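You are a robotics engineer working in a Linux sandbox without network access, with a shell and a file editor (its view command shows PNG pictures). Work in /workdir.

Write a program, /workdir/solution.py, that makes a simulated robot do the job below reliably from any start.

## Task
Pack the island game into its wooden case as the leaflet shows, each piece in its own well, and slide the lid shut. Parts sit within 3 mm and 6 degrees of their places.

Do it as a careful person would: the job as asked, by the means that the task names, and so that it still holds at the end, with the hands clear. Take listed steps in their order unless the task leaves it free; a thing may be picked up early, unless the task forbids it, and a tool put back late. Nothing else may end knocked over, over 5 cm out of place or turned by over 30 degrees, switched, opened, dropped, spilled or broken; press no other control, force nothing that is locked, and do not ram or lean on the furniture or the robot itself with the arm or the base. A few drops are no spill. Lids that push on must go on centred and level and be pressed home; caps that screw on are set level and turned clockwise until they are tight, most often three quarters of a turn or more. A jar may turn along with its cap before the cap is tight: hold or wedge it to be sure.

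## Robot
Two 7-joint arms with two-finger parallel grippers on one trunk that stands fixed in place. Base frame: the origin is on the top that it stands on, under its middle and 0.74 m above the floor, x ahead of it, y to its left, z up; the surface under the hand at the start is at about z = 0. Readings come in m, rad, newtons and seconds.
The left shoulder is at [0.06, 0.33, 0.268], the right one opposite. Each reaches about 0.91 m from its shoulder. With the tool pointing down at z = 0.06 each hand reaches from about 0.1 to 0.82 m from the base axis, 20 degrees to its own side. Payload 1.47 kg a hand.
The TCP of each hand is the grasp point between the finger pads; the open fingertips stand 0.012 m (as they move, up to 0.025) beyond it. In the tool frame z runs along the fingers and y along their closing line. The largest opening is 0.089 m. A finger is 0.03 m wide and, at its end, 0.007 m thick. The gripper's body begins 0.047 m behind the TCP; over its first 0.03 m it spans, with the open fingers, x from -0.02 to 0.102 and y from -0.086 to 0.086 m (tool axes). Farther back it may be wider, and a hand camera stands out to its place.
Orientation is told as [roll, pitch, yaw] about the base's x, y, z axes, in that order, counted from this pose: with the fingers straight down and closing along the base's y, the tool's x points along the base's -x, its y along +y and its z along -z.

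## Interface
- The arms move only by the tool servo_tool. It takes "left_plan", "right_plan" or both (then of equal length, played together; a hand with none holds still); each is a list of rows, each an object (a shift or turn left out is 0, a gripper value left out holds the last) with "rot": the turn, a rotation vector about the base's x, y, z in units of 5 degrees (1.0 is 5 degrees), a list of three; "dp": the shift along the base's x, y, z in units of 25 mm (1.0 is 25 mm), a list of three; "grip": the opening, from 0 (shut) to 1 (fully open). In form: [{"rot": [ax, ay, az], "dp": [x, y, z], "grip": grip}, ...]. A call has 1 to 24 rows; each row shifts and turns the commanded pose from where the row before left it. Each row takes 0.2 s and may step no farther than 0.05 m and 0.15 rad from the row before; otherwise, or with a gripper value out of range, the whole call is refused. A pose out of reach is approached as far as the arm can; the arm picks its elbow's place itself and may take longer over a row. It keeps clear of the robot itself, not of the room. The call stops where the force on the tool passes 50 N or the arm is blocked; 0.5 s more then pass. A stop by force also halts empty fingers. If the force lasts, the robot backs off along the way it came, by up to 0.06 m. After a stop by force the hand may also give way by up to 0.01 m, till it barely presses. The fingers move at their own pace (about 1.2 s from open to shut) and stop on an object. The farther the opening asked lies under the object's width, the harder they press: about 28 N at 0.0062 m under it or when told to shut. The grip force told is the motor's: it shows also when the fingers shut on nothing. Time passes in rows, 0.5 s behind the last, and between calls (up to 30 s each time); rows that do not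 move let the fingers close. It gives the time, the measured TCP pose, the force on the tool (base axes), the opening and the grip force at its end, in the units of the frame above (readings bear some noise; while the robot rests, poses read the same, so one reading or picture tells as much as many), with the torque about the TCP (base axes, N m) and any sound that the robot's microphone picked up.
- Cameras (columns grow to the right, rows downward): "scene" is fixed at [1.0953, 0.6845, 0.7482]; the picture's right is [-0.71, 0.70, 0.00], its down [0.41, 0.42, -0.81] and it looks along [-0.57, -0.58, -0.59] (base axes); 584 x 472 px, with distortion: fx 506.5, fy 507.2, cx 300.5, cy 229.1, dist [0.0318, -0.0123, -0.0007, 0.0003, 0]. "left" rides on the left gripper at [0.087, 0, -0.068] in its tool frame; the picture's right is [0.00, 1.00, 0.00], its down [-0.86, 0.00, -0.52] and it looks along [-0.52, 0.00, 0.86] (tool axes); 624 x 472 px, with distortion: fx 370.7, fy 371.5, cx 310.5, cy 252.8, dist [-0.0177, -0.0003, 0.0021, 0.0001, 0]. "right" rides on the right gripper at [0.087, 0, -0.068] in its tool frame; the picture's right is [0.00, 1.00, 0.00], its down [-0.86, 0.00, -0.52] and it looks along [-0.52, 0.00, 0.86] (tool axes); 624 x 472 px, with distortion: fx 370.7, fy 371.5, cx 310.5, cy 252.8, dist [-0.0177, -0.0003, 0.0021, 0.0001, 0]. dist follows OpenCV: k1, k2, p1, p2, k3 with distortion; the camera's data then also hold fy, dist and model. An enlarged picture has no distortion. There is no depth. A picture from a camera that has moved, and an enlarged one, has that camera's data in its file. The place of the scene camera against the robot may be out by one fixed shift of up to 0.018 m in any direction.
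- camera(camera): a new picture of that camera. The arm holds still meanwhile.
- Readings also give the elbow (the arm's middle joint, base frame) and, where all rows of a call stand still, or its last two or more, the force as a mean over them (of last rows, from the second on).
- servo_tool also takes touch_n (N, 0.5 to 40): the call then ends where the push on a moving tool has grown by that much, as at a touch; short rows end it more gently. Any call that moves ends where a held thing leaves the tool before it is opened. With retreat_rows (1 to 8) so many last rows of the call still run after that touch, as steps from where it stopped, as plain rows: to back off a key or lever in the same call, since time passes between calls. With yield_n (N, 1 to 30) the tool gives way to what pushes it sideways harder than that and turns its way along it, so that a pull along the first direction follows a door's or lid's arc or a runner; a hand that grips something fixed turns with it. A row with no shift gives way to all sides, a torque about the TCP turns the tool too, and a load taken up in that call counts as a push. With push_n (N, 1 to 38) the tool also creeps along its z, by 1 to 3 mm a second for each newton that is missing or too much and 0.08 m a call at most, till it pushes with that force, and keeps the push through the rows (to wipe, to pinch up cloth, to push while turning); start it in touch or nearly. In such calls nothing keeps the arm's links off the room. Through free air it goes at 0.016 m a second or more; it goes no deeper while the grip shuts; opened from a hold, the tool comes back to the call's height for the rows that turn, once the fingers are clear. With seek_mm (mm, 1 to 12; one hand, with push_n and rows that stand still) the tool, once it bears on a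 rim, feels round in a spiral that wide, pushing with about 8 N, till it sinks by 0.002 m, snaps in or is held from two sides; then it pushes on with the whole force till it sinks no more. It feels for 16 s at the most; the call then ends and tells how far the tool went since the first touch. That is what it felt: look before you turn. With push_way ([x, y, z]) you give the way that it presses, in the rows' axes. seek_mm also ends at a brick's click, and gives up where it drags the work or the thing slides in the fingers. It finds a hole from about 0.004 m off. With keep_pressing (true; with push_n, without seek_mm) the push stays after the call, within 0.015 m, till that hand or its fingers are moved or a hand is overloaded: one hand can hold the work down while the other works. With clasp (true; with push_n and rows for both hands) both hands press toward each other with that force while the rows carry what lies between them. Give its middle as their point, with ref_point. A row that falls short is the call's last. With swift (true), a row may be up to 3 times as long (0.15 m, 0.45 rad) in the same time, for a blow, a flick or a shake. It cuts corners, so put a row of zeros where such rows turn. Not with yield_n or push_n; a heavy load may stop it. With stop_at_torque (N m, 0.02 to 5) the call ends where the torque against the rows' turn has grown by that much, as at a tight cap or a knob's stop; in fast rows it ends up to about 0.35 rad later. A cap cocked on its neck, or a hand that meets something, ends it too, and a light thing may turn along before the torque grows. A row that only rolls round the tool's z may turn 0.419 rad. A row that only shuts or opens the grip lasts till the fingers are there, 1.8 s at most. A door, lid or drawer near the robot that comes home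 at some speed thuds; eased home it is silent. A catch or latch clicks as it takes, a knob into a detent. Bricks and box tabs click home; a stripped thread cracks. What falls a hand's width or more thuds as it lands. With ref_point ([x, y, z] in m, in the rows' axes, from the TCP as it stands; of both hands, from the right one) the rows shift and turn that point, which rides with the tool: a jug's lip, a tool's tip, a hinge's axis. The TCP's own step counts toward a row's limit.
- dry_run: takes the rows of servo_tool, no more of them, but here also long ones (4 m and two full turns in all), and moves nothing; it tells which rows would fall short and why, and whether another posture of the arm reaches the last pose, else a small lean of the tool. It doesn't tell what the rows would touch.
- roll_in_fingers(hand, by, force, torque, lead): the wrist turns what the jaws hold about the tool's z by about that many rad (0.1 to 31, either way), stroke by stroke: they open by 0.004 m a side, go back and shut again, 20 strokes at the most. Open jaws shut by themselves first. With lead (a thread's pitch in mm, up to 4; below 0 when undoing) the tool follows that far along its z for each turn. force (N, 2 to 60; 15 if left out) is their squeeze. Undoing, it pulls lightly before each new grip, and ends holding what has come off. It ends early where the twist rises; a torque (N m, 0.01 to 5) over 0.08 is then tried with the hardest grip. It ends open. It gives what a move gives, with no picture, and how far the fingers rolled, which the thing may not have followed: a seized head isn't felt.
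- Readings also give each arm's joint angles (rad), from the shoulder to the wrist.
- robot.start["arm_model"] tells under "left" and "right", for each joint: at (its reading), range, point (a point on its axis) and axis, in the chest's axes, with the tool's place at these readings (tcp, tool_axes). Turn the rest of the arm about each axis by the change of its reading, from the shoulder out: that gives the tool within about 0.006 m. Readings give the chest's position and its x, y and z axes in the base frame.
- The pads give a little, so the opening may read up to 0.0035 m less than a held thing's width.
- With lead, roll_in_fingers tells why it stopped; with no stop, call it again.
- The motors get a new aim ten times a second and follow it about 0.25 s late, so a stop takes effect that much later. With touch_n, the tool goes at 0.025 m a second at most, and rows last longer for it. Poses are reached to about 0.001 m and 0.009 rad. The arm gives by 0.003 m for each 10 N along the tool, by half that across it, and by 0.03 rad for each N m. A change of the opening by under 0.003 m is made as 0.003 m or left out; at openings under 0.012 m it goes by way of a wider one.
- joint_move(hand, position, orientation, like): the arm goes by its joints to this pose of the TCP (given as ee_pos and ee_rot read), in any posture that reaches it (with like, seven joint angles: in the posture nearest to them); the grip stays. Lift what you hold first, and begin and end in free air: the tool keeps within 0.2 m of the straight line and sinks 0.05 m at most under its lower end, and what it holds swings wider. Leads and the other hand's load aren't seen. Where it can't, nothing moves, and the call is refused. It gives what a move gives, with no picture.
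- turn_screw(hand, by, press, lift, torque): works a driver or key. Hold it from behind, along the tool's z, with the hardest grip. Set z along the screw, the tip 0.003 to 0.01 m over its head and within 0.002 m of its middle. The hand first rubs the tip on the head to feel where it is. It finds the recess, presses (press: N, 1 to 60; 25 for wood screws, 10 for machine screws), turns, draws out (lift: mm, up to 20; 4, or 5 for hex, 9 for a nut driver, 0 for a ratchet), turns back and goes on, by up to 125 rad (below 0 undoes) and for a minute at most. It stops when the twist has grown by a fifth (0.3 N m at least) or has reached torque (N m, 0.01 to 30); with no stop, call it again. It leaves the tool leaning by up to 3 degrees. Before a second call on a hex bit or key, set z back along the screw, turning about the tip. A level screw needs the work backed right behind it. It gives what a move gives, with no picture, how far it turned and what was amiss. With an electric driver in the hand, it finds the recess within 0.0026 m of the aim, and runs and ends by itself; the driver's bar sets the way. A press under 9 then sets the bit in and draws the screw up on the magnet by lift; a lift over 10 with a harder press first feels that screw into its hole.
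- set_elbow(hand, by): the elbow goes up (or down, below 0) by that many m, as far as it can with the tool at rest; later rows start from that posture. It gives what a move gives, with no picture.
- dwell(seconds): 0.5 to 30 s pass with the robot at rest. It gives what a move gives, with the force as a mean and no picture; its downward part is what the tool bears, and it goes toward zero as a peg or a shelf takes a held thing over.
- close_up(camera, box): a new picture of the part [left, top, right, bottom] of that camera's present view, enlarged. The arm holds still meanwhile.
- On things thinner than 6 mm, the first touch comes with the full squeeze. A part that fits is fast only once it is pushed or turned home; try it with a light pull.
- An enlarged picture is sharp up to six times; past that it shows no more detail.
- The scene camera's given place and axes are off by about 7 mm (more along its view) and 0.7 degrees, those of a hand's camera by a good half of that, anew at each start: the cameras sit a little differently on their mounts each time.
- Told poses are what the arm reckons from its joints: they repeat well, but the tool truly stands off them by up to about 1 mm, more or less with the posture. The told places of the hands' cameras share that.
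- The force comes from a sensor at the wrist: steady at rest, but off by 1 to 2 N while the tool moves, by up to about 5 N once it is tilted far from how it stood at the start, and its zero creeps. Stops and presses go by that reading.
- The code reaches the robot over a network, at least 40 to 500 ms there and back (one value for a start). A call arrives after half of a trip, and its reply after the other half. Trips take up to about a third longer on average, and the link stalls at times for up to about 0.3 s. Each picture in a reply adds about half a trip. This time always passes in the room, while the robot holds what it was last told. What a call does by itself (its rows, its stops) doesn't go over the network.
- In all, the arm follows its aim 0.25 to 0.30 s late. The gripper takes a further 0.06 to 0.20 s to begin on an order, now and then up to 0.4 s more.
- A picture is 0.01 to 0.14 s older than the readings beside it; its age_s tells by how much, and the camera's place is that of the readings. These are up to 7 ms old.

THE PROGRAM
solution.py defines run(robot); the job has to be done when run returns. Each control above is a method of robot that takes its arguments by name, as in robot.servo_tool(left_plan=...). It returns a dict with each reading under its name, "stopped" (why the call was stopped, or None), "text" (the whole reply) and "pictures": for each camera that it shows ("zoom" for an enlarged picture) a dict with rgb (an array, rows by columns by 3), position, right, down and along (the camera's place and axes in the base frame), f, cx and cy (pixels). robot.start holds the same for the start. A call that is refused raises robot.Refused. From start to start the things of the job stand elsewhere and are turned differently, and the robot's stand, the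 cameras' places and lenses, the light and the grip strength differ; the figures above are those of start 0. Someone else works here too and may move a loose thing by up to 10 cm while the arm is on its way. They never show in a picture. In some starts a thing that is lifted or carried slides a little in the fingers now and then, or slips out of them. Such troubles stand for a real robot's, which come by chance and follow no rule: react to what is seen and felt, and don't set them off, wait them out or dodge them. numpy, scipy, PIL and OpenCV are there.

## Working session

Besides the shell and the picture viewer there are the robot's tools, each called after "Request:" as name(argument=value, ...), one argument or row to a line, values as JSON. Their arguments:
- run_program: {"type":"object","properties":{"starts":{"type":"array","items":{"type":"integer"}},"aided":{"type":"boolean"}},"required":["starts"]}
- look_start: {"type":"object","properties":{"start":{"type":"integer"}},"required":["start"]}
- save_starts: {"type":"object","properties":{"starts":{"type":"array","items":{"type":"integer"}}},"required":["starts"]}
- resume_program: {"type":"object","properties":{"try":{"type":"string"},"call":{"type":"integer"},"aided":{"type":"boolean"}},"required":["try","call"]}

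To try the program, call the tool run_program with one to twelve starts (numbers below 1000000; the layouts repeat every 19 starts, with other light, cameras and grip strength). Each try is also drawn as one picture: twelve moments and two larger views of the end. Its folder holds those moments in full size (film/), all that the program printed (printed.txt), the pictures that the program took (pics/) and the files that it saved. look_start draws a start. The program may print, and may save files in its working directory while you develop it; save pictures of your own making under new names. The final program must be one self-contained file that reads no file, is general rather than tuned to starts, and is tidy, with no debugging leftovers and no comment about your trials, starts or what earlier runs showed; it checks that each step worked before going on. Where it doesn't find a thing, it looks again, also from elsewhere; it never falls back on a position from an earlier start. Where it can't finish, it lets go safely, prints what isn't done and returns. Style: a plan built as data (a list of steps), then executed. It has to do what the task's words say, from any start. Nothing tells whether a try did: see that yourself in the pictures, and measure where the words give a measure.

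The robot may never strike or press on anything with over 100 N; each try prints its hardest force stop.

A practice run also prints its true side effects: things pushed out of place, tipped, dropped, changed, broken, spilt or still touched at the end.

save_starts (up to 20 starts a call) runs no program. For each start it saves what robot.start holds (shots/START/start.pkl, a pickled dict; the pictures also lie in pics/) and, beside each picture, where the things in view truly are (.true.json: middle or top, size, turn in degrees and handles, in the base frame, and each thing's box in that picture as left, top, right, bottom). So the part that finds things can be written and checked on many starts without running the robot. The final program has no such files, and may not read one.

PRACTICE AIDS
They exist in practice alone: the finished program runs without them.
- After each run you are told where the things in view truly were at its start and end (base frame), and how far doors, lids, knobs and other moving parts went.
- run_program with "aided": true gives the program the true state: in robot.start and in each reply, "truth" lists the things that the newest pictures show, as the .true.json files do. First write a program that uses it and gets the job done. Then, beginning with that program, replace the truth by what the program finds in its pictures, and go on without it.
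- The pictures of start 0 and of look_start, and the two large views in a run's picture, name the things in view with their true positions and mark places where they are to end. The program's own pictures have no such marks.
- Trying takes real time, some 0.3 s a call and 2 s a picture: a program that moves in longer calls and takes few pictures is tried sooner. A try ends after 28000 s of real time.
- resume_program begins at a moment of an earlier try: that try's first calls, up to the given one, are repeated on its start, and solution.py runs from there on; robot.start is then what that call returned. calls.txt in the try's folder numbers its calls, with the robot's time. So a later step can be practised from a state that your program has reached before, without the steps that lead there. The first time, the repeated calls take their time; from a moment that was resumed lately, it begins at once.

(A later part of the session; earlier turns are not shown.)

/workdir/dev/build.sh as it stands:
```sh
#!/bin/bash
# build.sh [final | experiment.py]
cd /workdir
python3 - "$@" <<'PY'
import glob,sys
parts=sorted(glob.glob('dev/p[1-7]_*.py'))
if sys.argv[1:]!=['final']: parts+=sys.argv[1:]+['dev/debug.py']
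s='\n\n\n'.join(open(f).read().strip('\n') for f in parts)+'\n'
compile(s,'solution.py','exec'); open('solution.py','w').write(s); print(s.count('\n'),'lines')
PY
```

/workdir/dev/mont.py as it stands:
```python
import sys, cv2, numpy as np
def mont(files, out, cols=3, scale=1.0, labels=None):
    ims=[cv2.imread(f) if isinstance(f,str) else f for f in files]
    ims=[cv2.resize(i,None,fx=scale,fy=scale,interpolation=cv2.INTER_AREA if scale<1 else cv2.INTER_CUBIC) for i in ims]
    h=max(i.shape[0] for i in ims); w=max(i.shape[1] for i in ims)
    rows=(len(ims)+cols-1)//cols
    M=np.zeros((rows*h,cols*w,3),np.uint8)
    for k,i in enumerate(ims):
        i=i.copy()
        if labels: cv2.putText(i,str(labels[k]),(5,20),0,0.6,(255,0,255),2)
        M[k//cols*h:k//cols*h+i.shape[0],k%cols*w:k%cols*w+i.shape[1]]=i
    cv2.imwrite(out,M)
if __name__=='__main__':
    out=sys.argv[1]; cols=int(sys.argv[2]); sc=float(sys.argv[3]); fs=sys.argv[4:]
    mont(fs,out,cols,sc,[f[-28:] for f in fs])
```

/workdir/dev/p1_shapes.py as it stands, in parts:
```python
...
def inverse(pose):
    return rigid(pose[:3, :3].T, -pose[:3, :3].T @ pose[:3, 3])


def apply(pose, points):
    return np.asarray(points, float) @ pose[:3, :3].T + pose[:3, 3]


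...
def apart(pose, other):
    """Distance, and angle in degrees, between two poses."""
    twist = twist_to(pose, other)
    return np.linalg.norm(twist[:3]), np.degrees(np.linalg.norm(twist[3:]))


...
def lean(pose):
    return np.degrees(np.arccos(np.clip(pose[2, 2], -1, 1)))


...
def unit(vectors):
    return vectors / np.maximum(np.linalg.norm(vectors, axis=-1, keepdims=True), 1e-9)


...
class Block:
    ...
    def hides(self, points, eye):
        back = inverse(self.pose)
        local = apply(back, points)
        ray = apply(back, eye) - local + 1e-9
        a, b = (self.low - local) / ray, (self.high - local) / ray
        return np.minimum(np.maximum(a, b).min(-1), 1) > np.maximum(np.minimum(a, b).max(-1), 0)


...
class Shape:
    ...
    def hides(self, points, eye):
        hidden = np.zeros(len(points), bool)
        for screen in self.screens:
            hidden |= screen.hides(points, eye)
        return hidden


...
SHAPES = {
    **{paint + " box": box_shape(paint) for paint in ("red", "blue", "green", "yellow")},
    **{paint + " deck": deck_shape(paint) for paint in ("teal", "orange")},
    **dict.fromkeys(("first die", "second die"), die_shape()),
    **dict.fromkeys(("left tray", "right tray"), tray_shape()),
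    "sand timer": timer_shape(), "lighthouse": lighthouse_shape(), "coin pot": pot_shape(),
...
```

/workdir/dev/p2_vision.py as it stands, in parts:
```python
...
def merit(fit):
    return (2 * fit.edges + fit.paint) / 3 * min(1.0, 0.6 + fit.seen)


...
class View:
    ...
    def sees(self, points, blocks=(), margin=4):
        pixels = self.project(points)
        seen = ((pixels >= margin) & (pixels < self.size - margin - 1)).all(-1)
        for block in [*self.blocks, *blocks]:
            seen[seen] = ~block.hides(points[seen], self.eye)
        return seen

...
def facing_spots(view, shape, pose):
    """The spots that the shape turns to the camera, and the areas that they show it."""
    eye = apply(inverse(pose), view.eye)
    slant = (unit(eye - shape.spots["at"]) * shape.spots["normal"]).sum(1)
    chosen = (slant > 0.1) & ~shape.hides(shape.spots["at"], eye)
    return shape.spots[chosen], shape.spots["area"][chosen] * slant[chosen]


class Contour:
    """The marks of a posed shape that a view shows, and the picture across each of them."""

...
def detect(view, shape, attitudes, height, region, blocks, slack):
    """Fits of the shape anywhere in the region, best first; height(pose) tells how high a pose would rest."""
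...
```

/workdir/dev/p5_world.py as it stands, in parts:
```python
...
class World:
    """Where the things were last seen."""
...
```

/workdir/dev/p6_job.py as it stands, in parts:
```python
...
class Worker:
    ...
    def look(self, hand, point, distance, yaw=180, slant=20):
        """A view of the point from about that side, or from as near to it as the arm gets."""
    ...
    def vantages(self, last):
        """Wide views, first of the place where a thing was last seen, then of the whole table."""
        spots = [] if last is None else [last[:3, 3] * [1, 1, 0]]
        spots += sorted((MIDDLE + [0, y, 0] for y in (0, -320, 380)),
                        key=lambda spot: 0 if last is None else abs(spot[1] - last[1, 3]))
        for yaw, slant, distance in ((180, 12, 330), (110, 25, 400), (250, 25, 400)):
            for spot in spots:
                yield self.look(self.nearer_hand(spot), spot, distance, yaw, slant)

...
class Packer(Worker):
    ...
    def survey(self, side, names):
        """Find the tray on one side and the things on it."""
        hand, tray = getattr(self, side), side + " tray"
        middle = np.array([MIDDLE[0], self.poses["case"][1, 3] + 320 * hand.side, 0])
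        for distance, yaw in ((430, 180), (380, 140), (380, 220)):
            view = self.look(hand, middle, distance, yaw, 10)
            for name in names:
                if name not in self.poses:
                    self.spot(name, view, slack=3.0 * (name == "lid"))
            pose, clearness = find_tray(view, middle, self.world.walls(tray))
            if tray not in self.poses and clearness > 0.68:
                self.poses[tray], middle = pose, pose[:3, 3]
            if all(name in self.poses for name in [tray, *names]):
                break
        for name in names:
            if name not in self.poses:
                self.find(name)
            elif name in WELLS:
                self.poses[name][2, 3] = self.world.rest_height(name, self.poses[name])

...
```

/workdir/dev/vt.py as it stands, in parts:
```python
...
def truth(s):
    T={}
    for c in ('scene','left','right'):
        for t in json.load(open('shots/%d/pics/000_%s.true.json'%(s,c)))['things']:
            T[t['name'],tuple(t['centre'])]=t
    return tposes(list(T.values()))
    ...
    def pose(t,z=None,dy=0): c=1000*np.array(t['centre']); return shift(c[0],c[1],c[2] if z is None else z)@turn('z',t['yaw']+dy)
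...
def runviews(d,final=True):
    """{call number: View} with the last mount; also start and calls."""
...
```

View /workdir/dev/m.png

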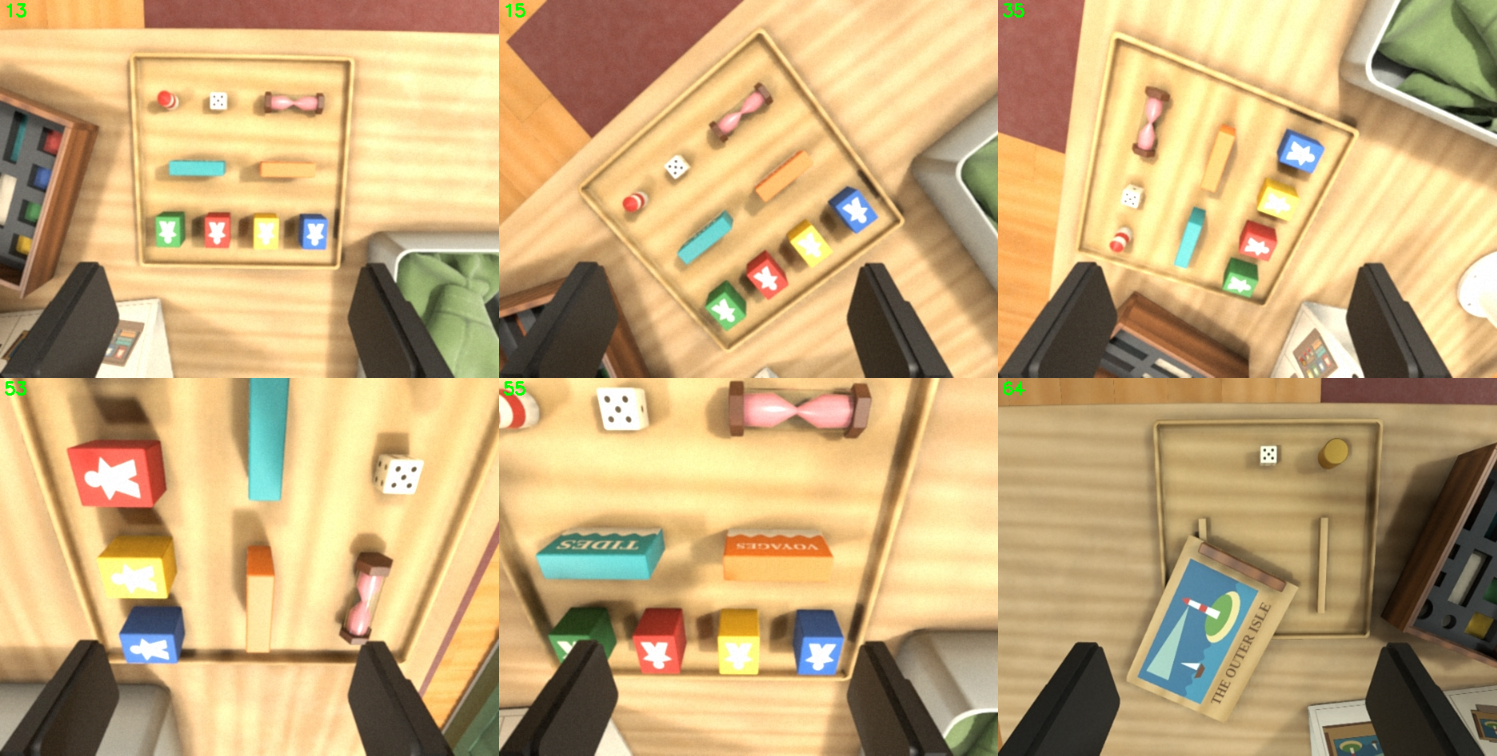

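```bash
cd /workdir && python3 - <<'E'
f='dev/p2_vision.py'; s=open(f).read()
s=s.replace('''    """The spots that the shape turns to the camera, and the areas that they show it."""
    eye = apply(inverse(pose), view.eye)
    slant = (unit(eye - shape.spots["at"]) * shape.spots["normal"]).sum(1)
    chosen = (slant > 0.1) & ~shape.hides(shape.spots["at"], eye)
''','''    """The spots that the shape turns to the camera, and the areas that they show it.

    Orange that faces the light from above is left out, since it then looks like wood.
    """
    eye = apply(inverse(pose), view.eye)
    slant = (unit(eye - shape.spots["at"]) * shape.spots["normal"]).sum(1)
    glaring = (shape.spots["paint"] == "orange") & (shape.spots["normal"] @ pose[2, :3] > 0.8)
    chosen = (slant > 0.1) & ~glaring & ~shape.hides(shape.spots["at"], eye)
''')
open(f,'w').write(s)
f='dev/p6_job.py'; s=open(f).read()
s=s.replace("""        for distance, yaw in ((430, 180), (380, 140), (380, 220)):
            view = self.look(hand, middle, distance, yaw, 10)
""","""        for distance, yaw, slant in ((430, 180, 10), (350, 180, 36), (380, 130, 36), (380, 230, 36)):
            view = self.look(hand, middle, distance, yaw, slant)
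""")
s=s.replace("((180, 12, 330), (110, 25, 400), (250, 25, 400))","((180, 25, 340), (110, 32, 400), (250, 32, 400))")
open(f,'w').write(s)
E
cat > dev/t17.py <<'E'
from vt import *
name=sys.argv[1]
for s in (0,1,9):
    V,start,calls=runviews('runs/007_start%d'%s); T=truth(s)
    W=World(); W.poses.update(T); del W.poses[name]
    for n,v in V.items():
        if n>68: break
        if not v.sees(T[name][None,:3,3])[0]: continue
        F=W.detect(name,v,SHAPES[name].attitudes)
        print(s,n,v.eye.round(),[('%.0f/%.0f'%(apart(f.pose,T[name])[0],lean(f.pose)),'e%.2f p%.2f m%.2f'%(f.edges,f.paint,merit(f))) for f in F[:3]])
E
python3 dev/t17.py "orange deck"; dev/build.sh
```

```text
0 13 [ 554. -324.  418.] [('335/90', 'e0.32 p0.50 m0.38'), ('335/90', 'e0.32 p0.50 m0.38'), ('268/90', 'e0.24 p0.56 m0.35')]
0 15 [ 576. -363.  369.] [('339/0', 'e0.33 p0.54 m0.40'), ('339/0', 'e0.33 p0.54 m0.40'), ('296/90', 'e0.33 p0.47 m0.38')]
0 17 [ 583. -280.  369.] [('22/90', 'e0.39 p0.83 m0.54'), ('22/90', 'e0.39 p0.83 m0.54'), ('27/90', 'e0.45 p0.59 m0.50')]
0 27 [ 548. -325.  319.] [('258/90', 'e0.26 p0.54 m0.35'), ('258/90', 'e0.26 p0.54 m0.35'), ('254/0', 'e0.27 p0.44 m0.33')]
0 35 [ 533. -477.  358.] [('240/0', 'e0.48 p0.36 m0.44'), ('240/0', 'e0.48 p0.36 m0.44'), ('254/90', 'e0.32 p0.44 m0.36')]
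0 49 [ 543. -164.  358.] [('31/90', 'e0.50 p0.55 m0.52'), ('31/90', 'e0.50 p0.55 m0.52'), ('15/90', 'e0.31 p0.74 m0.45')]
0 51 [ 511. -455.  209.] [('43/90', 'e0.36 p1.00 m0.57'), ('43/90', 'e0.36 p1.00 m0.57'), ('32/90', 'e0.32 p0.96 m0.53')]
0 53 [ 520. -246.  208.] [('17/90', 'e0.30 p0.79 m0.46'), ('17/90', 'e0.30 p0.79 m0.46'), ('16/90', 'e0.34 p0.58 m0.42')]
0 55 [ 620. -356.  208.] [('0/0', 'e0.74 p0.96 m0.81'), ('0/0', 'e0.74 p0.96 m0.81'), ('22/90', 'e0.32 p0.83 m0.49')]
1 17 [ 550. -325.  413.] [('17/90', 'e0.52 p1.00 m0.68'), ('17/90', 'e0.52 p1.00 m0.68'), ('18/90', 'e0.43 p1.00 m0.62')]
1 19 [ 556. -355.  364.] [('16/90', 'e0.42 p1.00 m0.61'), ('16/90', 'e0.42 p1.00 m0.61'), ('25/90', 'e0.19 p1.00 m0.46')]
1 21 [ 558. -277.  364.] [('21/90', 'e0.37 p0.85 m0.53'), ('21/90', 'e0.37 p0.85 m0.53'), ('34/90', 'e0.23 p1.00 m0.49')]
1 25 [ 544. -321.  312.] [('19/90', 'e0.40 p1.00 m0.60'), ('19/90', 'e0.40 p1.00 m0.60'), ('34/90', 'e0.30 p1.00 m0.53')]
1 33 [ 534. -472.  354.] [('26/90', 'e0.31 p0.88 m0.50'), ('26/90', 'e0.31 p0.88 m0.50'), ('27/90', 'e0.25 p0.89 m0.46')]
1 47 [ 537. -168.  354.] [('19/90', 'e0.47 p0.80 m0.58'), ('19/90', 'e0.47 p0.80 m0.58'), ('17/90', 'e0.39 p0.79 m0.52')]
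1 59 [ 550. -324.  413.] [('18/90', 'e0.51 p1.00 m0.68'), ('18/90', 'e0.51 p1.00 m0.68'), ('33/90', 'e0.43 p1.00 m0.62')]
1 61 [ 526. -364.  363.] [('18/90', 'e0.55 p1.00 m0.70'), ('18/90', 'e0.55 p1.00 m0.70'), ('17/90', 'e0.47 p1.00 m0.64')]
1 63 [ 528. -283.  363.] [('28/90', 'e0.33 p1.00 m0.55'), ('28/90', 'e0.33 p1.00 m0.55'), ('28/90', 'e0.26 p1.00 m0.50')]
1 67 [ 544. -320.  312.] [('26/90', 'e0.32 p1.00 m0.55'), ('26/90', 'e0.32 p1.00 m0.55'), ('26/90', 'e0.18 p1.00 m0.46')]
9 13 [ 558. -381.  423.] [('1/0', 'e0.69 p0.93 m0.77'), ('1/0', 'e0.69 p0.93 m0.77'), ('3/180', 'e0.53 p0.78 m0.61')]
9 15 [ 505. -413.  373.] [('245/90', 'e0.23 p0.67 m0.38'), ('245/90', 'e0.23 p0.67 m0.38'), ('296/90', 'e0.26 p0.60 m0.37')]
9 17 [ 510. -324.  373.] [('21/90', 'e0.34 p0.83 m0.50'), ('24/90', 'e0.34 p0.83 m0.50'), ('33/90', 'e0.25 p0.90 m0.47')]
9 27 [ 551. -323.  322.] [('1/0', 'e0.83 p0.97 m0.88'), ('1/0', 'e0.83 p0.97 m0.88'), ('22/90', 'e0.45 p0.91 m0.60')]
9 47 [ 535. -483.  361.] [('0/0', 'e0.80 p0.93 m0.84'), ('0/0', 'e0.80 p0.93 m0.84'), ('16/90', 'e0.29 p0.87 m0.48')]
9 61 [ 542. -157.  360.] [('1/0', 'e0.66 p0.95 m0.76'), ('1/0', 'e0.66 p0.95 m0.76'), ('2/180', 'e0.61 p0.73 m0.65')]
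9 63 [ 451. -536.  198.] [('47/90', 'e0.31 p0.87 m0.50'), ('47/90', 'e0.31 p0.87 m0.50'), ('46/90', 'e0.13 p0.89 m0.38')]
9 65 [ 458. -314.  198.] [('46/90', 'e0.23 p0.89 m0.45'), ('46/90', 'e0.23 p0.89 m0.45'), ('18/90', 'e0.23 p0.71 m0.39')]
9 67 [ 565. -429.  197.] [('1/0', 'e0.89 p0.97 m0.91'), ('1/0', 'e0.89 p0.97 m0.91'), ('25/90', 'e0.37 p0.94 m0.56')]
1606 lines
```

Request:
run_program(
  starts=[1,2],
  aided=true,
)

```text
start 1: the program ran to its end; ended at 402 s after 246 calls; force stops 0; side effects: none; picture: runs/008_start1/film.png
truly, at the start (base frame, m): game case middle [0.532, -0.003, 0.032], turned 88.0 degrees; player box middle [0.424, -0.283, 0.023], turned 90.0 degrees; player box middle [0.424, -0.413, 0.023], turned 90.0 degrees; player box middle [0.424, -0.218, 0.023], turned 90.0 degrees; player box middle [0.424, -0.348, 0.023], turned 90.0 degrees; card deck middle [0.509, -0.258, 0.027], turned 90.0 degrees; card deck middle [0.509, -0.373, 0.027], turned 90.0 degrees; sand timer middle [0.594, -0.38, 0.017], turned -180.0 degrees; game die middle [0.594, -0.282, 0.015], turned 90.0 degrees; game die middle [0.617, 0.293, 0.015], turned 89.0 degrees; coin pot middle [0.615, 0.213, 0.022], turned 89.0 degrees; lighthouse pawn middle [0.594, -0.217, 0.026], turned 90.0 degrees; sliding lid middle [0.475, 0.296, 0.028], turned 89.0 degrees; island game tray middle [0.517, 0.295, 0.009], turned 89.0 degrees; island game leaflet middle [0.202, -0.069, 0.133], turned 90.0 degrees; island game tray middle [0.509, -0.313, 0.008], turned 90.0 degrees
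truly, at the end (base frame, m): game case middle [0.532, 0.001, 0.032], turned 86.0 degrees; player box middle [0.48, -0.074, 0.025], turned 86.0 degrees; player box middle [0.485, -0.021, 0.025], turned 86.0 degrees; player box middle [0.488, 0.03, 0.025], turned 86.0 degrees; player box middle [0.491, 0.082, 0.025], turned 86.0 degrees; card deck middle [0.533, -0.065, 0.028], turned 85.0 degrees; card deck middle [0.572, -0.068, 0.028], turned 86.0 degrees; sand timer middle [0.539, 0.025, 0.023], turned 176.0 degrees; game die middle [0.581, -0.003, 0.023], turned 85.0 degrees; game die middle [0.584, 0.038, 0.023], turned 176.0 degrees; coin pot middle [0.585, 0.084, 0.026], turned 96.0 degrees; lighthouse pawn middle [0.542, 0.09, 0.03], turned 84.0 degrees; sliding lid middle [0.475, 0.296, 0.028], turned 89.0 degrees; island game tray middle [0.517, 0.295, 0.009], turned 89.0 degrees; island game tray middle [0.509, -0.313, 0.008], turned 90.0 degrees; green shorts middle [0.286, -0.612, 0.036], its own corners (two of the hem, then the upper outer ends) [[0.246, -0.66, 0.005], [0.356, -0.64, 0.005], [0.373, -0.663, 0.03], [0.243, -0.703, 0.009]], the middle of its top edge [0.371, -0.62, 0.049], 19% lying open
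The game is packed and the lid is shut. cpu 46

start 2: the program ran to its end; ended at 519 s after 281 calls; force stops 0; side effects: none; picture: runs/008_start2/film.png
truly, at the start (base frame, m): game case middle [0.503, 0.124, 0.032], turned -5.0 degrees; player box middle [0.445, -0.173, 0.023], turned 83.0 degrees; player box middle [0.429, -0.302, 0.023], turned 83.0 degrees; player box middle [0.453, -0.109, 0.023], turned 83.0 degrees; player box middle [0.437, -0.238, 0.023], turned 83.0 degrees; card deck middle [0.533, -0.159, 0.027], turned 83.0 degrees; card deck middle [0.519, -0.273, 0.027], turned 83.0 degrees; sand timer middle [0.602, -0.291, 0.017], turned 173.0 degrees; game die middle [0.614, -0.194, 0.015], turned 83.0 degrees; game die middle [0.614, 0.445, 0.015], turned 90.0 degrees; coin pot middle [0.614, 0.365, 0.022], turned 90.0 degrees; lighthouse pawn middle [0.622, -0.13, 0.026], turned 83.0 degrees; sliding lid middle [0.472, 0.445, 0.028], turned 90.0 degrees; island game tray middle [0.526, -0.214, 0.008], turned 83.0 degrees; island game leaflet middle [0.217, 0.073, 0.133], turned 90.0 degrees; island game tray middle [0.514, 0.445, 0.009], turned 90.0 degrees
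truly, at the end (base frame, m): game case middle [0.461, 0.084, 0.032], turned 88.0 degrees; player box middle [0.413, 0.008, 0.025], turned 88.0 degrees; player box middle [0.414, 0.06, 0.025], turned -92.0 degrees; player box middle [0.416, 0.111, 0.025], turned -92.0 degrees; player box middle [0.418, 0.164, 0.025], turned -92.0 degrees; card deck middle [0.466, 0.018, 0.028], turned 88.0 degrees; card deck middle [0.506, 0.017, 0.028], turned 88.0 degrees; sand timer middle [0.467, 0.109, 0.023], turned 178.0 degrees; game die middle [0.511, 0.083, 0.023], turned 87.0 degrees; game die middle [0.511, 0.123, 0.023], turned 178.0 degrees; coin pot middle [0.51, 0.17, 0.026], turned 78.0 degrees; lighthouse pawn middle [0.467, 0.174, 0.03], turned 79.0 degrees; sliding lid middle [0.472, 0.445, 0.028], turned 90.0 degrees; island game leaflet middle [0.217, 0.073, 0.133], turned 90.0 degrees; green shorts middle [0.286, -0.512, 0.036], its own corners (two of the hem, then the upper outer ends) [[0.246, -0.56, 0.005], [0.356, -0.541, 0.005], [0.373, -0.563, 0.03], [0.243, -0.603, 0.009]], the middle of its top edge [0.371, -0.52, 0.049], 19% lying open; clothes basket middle [0.295, -0.51, 0.043], turned 90.0 degrees
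The game is packed and the lid is shut. cpu 74
```

```bash
cd /workdir && grep -n "^> pack" runs/008_start2/log.txt | head -20; awk '/^> pack red box/,/^> pack green box/' runs/008_start2/log.txt | cut -c1-200; grep -A1 "detect blue box V13" runs/008_start2/log.txt | cut -c1-250
```

```text
(no output)
```

```bash
cd /workdir && awk '/^> pack second die/,0' runs/008_start1/log.txt | cut -c1-200;  grep  "detect second die" runs/008_start1/log.txt | cut -c1-250
```

```text
 detect second die V28 => [(617.6 293.1 10.0 y-1.6 l0.0) e0.89 p0.96 s1.00 m0.91 (617.6 293.1 10.0 y88.3 l0.0) e0.87 p0.93 s1.00 m0.89 (617.6 293.1 10.0 y-91.4 l0.0) e0.86 p0.94 s1.00 m0.89 (617.7 293.1 10.0 y178.6 l0.0) e0.84 p0.92 s1.00 m0.86]
```

```bash
cd /workdir && awk '/choose_grip/{n++} n>=1&&n<=2' runs/008_start2/log.txt | cut -c1-200; grep -A1 "detect blue box V" runs/008_start2/log.txt | cut -c1-250 | head -5
```

```text
choose_grip => [[(-0.0 -0.0 23.6 y90.0 l0.0) 32 48] (414.7 5.0 24.0 y89.9 l0.0)]
> take right red box [(-0.0 -0.0 23.6 y90.0 l0.0) 32 48]
 #61 t147 r j (445.4 -172.6 100.9 y172.3 l0.1) F -0.2 0.2 -0.2 T -0.03 -0.03 -0.01 g88.8/0 q3 0.24  
 #62 t150 r s (444.8 -171.4 100.7 y172.3 l0.1) F 0.2 0.2 0.0 T -0.03 0.01 -0.01 g48.5/0 q3 0.24  
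 > follow red box V63
  refit red box [V63] (445.1 -171.8 23.0 y82.3 l0.0) 3.00 => (445.5 -173.6 23.0 y82.3 l0.0) e1.00 p0.75 s1.00 m0.92
 < follow True
 #64 t151 r s (445.9 -174.0 92.2 y172.3 l0.1) F -0.2 0.2 0.2 T -0.05 -0.03 -0.02 g48.5/0 q3 0.24  
 #65 t154 r s (445.3 -173.4 46.3 y172.3 l0.1) F 0.0 0.3 0.1 T -0.04 0.0 0.0 g48.5/0 q3 0.23 {'touch_n': 5} 
 refit red box [V66] (445.5 -173.6 23.0 y82.3 l0.0) 1.50 => (445.2 -173.7 23.0 y82.3 l0.0) e0.97 p0.88 s1.00 m0.94
 #67 t156 r s (445.1 -173.5 46.3 y172.3 l0.4) F -0.1 0.2 0.4 T -0.04 -0.03 -0.01 g31.7/21 q3 0.22  
> insert right (0.0 0.0 0.0 y-0.0 l0.0)
 #68 t157 r s (445.6 -173.9 118.0 y172.3 l0.4) F 0.0 0.4 -0.1 T -0.06 -0.01 -0.01 g31.7/21 q3 0.24  
 #69 t160 r j (414.8 4.2 117.2 y-179.9 l0.2) F 0.0 0.4 0.0 T -0.06 -0.01 0.0 g31.7/21 q3 0.02  
 > measure_load right V70
  refine [V70] (415.0 4.2 93.9 y90.1 l0.2) => (415.1 3.5 93.9 y90.1 l0.2) e0.85 p0.91 s0.90 m0.87
  refine [V70] (415.0 4.2 93.9 y90.1 l0.2) => (414.6 3.4 93.4 y90.1 l0.0) e0.92 p0.91 s0.90 m0.91
 > follow case V70
  refit case [V70] (460.8 83.0 0.0 y89.9 l0.0) 3.00 => (461.0 82.0 0.0 y89.6 l0.0) e0.95 p0.97 s0.50 m0.95
 < follow True
 #71 t162 r s (413.8 5.1 111.5 y179.6 l0.4) F -0.1 0.3 -0.2 T -0.04 -0.01 0.0 g31.7/21 q3 0.02  
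 #72 t164 r s (414.5 5.8 63.7 y179.6 l0.3) F -0.1 0.3 -0.2 T -0.05 -0.02 -0.01 g31.7/22 q3 0.03 {'touch_n': 4} 
 #73 t165 r s (414.2 4.6 63.8 y179.6 l0.2) F 0.1 0.2 -0.2 T -0.04 0.01 0.0 g31.7/21 q3 0.02  
 #74 t166 r s (413.9 5.9 63.0 y179.6 l0.2) F 0.0 0.5 0.1 T -0.1 -0.01 0.01 g31.7/21 q3 0.02  
 #75 t167 r s (415.2 4.7 63.2 y179.1 l0.3) F 0.0 0.2 -0.2 T -0.04 -0.01 0.0 g31.7/21 q3 0.03  
 #76 t169 r s (414.5 4.5 48.6 y179.6 l0.2) F 0.3 0.3 0.4 T -0.05 -0.02 0.0 g31.7/22 q3 0.02 {'touch_n': 3} 7 (right hand): the force on the tool changed by as much as was asked
< insert True
> release right 3.50
 #77 t170 r s (414.4 4.5 48.5 y179.6 l0.2) F 0.0 0.2 0.0 T -0.04 0.0 0.0 g35.5/0 q3 0.02  
#78 t172 r s (413.6 4.2 100.7 y179.6 l0.2) F 0.2 0.3 -0.2 T -0.05 0.02 -0.01 g35.5/0 q3 0.03  
#79 t173 r s (413.8 4.3 100.6 y179.6 l0.2) F 0.0 0.4 -0.2 T -0.06 0.0 -0.01 g88.3/0 q3 0.03  
refit case [V80] (461.0 82.0 0.0 y89.6 l0.0) 1.00 => (461.1 81.8 0.0 y89.5 l0.0) e0.87 p0.96 s0.46 m0.90
refit red box [V80] (414.4 4.3 24.0 y89.6 l0.0) 1.00 => (414.1 3.9 24.0 y89.0 l0.0) e0.94 p0.97 s0.84 m0.95
choose_grip => [[(-0.0 -0.0 23.6 y90.0 l0.0) 32 48] (414.9 56.2 24.0 y89.5 l0.0)]
> take right blue box [(-0.0 -0.0 23.6 y90.0 l0.0) 32 48]
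 #81 t179 r j (428.2 -302.3 101.0 y-8.2 l0.3) F -0.1 0.4 0.1 T -0.07 0.0 -0.01 g88.3/0 q3 -0.02  
 #82 t180 r s (428.2 -302.2 100.9 y-8.2 l0.2) F 0.0 0.3 0.2 T -0.06 0.01 -0.01 g48.5/0 q3 -0.02  
 > follow blue box V83
  refit blue box [V83] (427.9 -302.2 23.0 y-98.1 l0.0) 3.00 => (429.2 -301.7 23.0 y-97.8 l0.0) e0.73 p0.80 s1.00 m0.75
 < follow True
 #84 t182 r s (429.5 -301.9 92.3 y-7.7 l0.3) F -0.1 0.1 0.1 T -0.02 -0.02 0.0 g48.5/0 q3 -0.02  
 #85 t184 r s (429.0 -301.7 46.9 y-7.7 l0.0) F 0.1 0.4 0.2 T -0.06 0.01 0.0 g48.5/0 q3 -0.02 {'touch_n': 5} 
 refit blue box [V86] (429.2 -301.7 23.0 y-97.8 l0.0) 1.50 => (429.3 -301.7 23.0 y-97.9 l0.0) e0.70 p0.82 s1.00 m0.74
 #87 t186 r s (429.0 -301.7 47.1 y-7.7 l0.1) F -0.1 0.4 0.4 T -0.06 0.0 0.0 g31.7/24 q3 -0.02  
> insert right (0.0 0.0 0.0 y0.0 l0.0)
 #88 t188 r s (428.8 -301.3 118.1 y-7.7 l0.0) F -0.2 0.3 -0.4 T -0.04 -0.04 -0.01 g31.7/24 q3 -0.02  
 #89 t193 r j (415.6 55.6 118.1 y179.6 l0.2) F 0.0 0.3 -0.1 T -0.04 -0.01 0.0 g31.7/23 q3 0.04  
 > measure_load right V90
  refine [V90] (415.3 55.6 94.0 y89.6 l0.2) => (415.2 55.2 94.0 y89.6 l0.2) e0.56 p0.81 s1.00 m0.64
  refine [V90] (415.3 55.6 94.0 y89.6 l0.2) => (414.9 55.1 93.6 y89.6 l1.2) e0.67 p0.81 s0.90 m0.72
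 > follow case V90
  refit case [V90] (461.1 81.8 0.0 y89.5 l0.0) 3.00 => (460.5 82.0 0.0 y89.6 l0.0) e0.87 p0.94 s0.60 m0.89
 < follow True
 #91 t194 r s (414.2 57.8 112.5 y179.6 l0.5) F -0.1 0.2 0.1 T -0.03 -0.01 0.0 g31.7/23 q3 0.04  
 #92 t197 r s (414.7 56.8 64.3 y179.6 l0.2) F 0.0 0.3 -0.2 T -0.04 0.0 0.0 g31.7/24 q3 0.04 {'touch_n': 4} 
 #93 t199 r s (415.1 57.2 49.0 y179.6 l0.1) F -0.1 0.6 0.6 T -0.05 -0.05 0.0 g31.7/24 q3 0.04 {'touch_n': 3} 7 (right hand): the force on the tool changed by as much as was asked
< insert True
> release right 3.50
 #94 t200 r s (414.4 56.5 49.1 y179.6 l0.1) F -0.2 0.3 0.2 T -0.06 -0.03 0.0 g35.5/0 q3 0.04  
#95 t202 r s (414.5 56.1 100.3 y179.5 l0.1) F -0.3 0.1 -0.1 T -0.03 -0.02 -0.02 g35.5/0 q3 0.05  
#96 t204 r s (414.1 56.4 100.4 y179.6 l0.1) F 0.0 0.2 0.0 T -0.03 0.0 -0.01 g88.8/0 q3 0.05  
refit case [V97] (460.5 82.0 0.0 y89.6 l0.0) 1.00 => (460.5 82.0 0.0 y89.5 l0.0) e0.81 p0.92 s0.55 m0.85
refit blue box [V97] (414.3 56.4 24.0 y89.6 l0.0) 1.00 => (413.6 56.0 24.0 y88.7 l0.0) e0.61 p0.75 s0.84 m0.66
 detect blue box V15 => [(427.9 -302.2 18.0 y81.9 l0.0) e0.97 p0.60 s1.00 m0.84 (427.9 -302.2 18.0 y-98.2 l0.0) e0.73 p0.57 s1.00 m0.67 (424.0 -305.5 18.0 y-0.9 l0.0) e0.52 p0.46 s1.00 m0.50 (422.4 -306.2 18.0 y172.3 l0.0) e0.48 p0.45 s1.00 m0.47]
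< spot True
```

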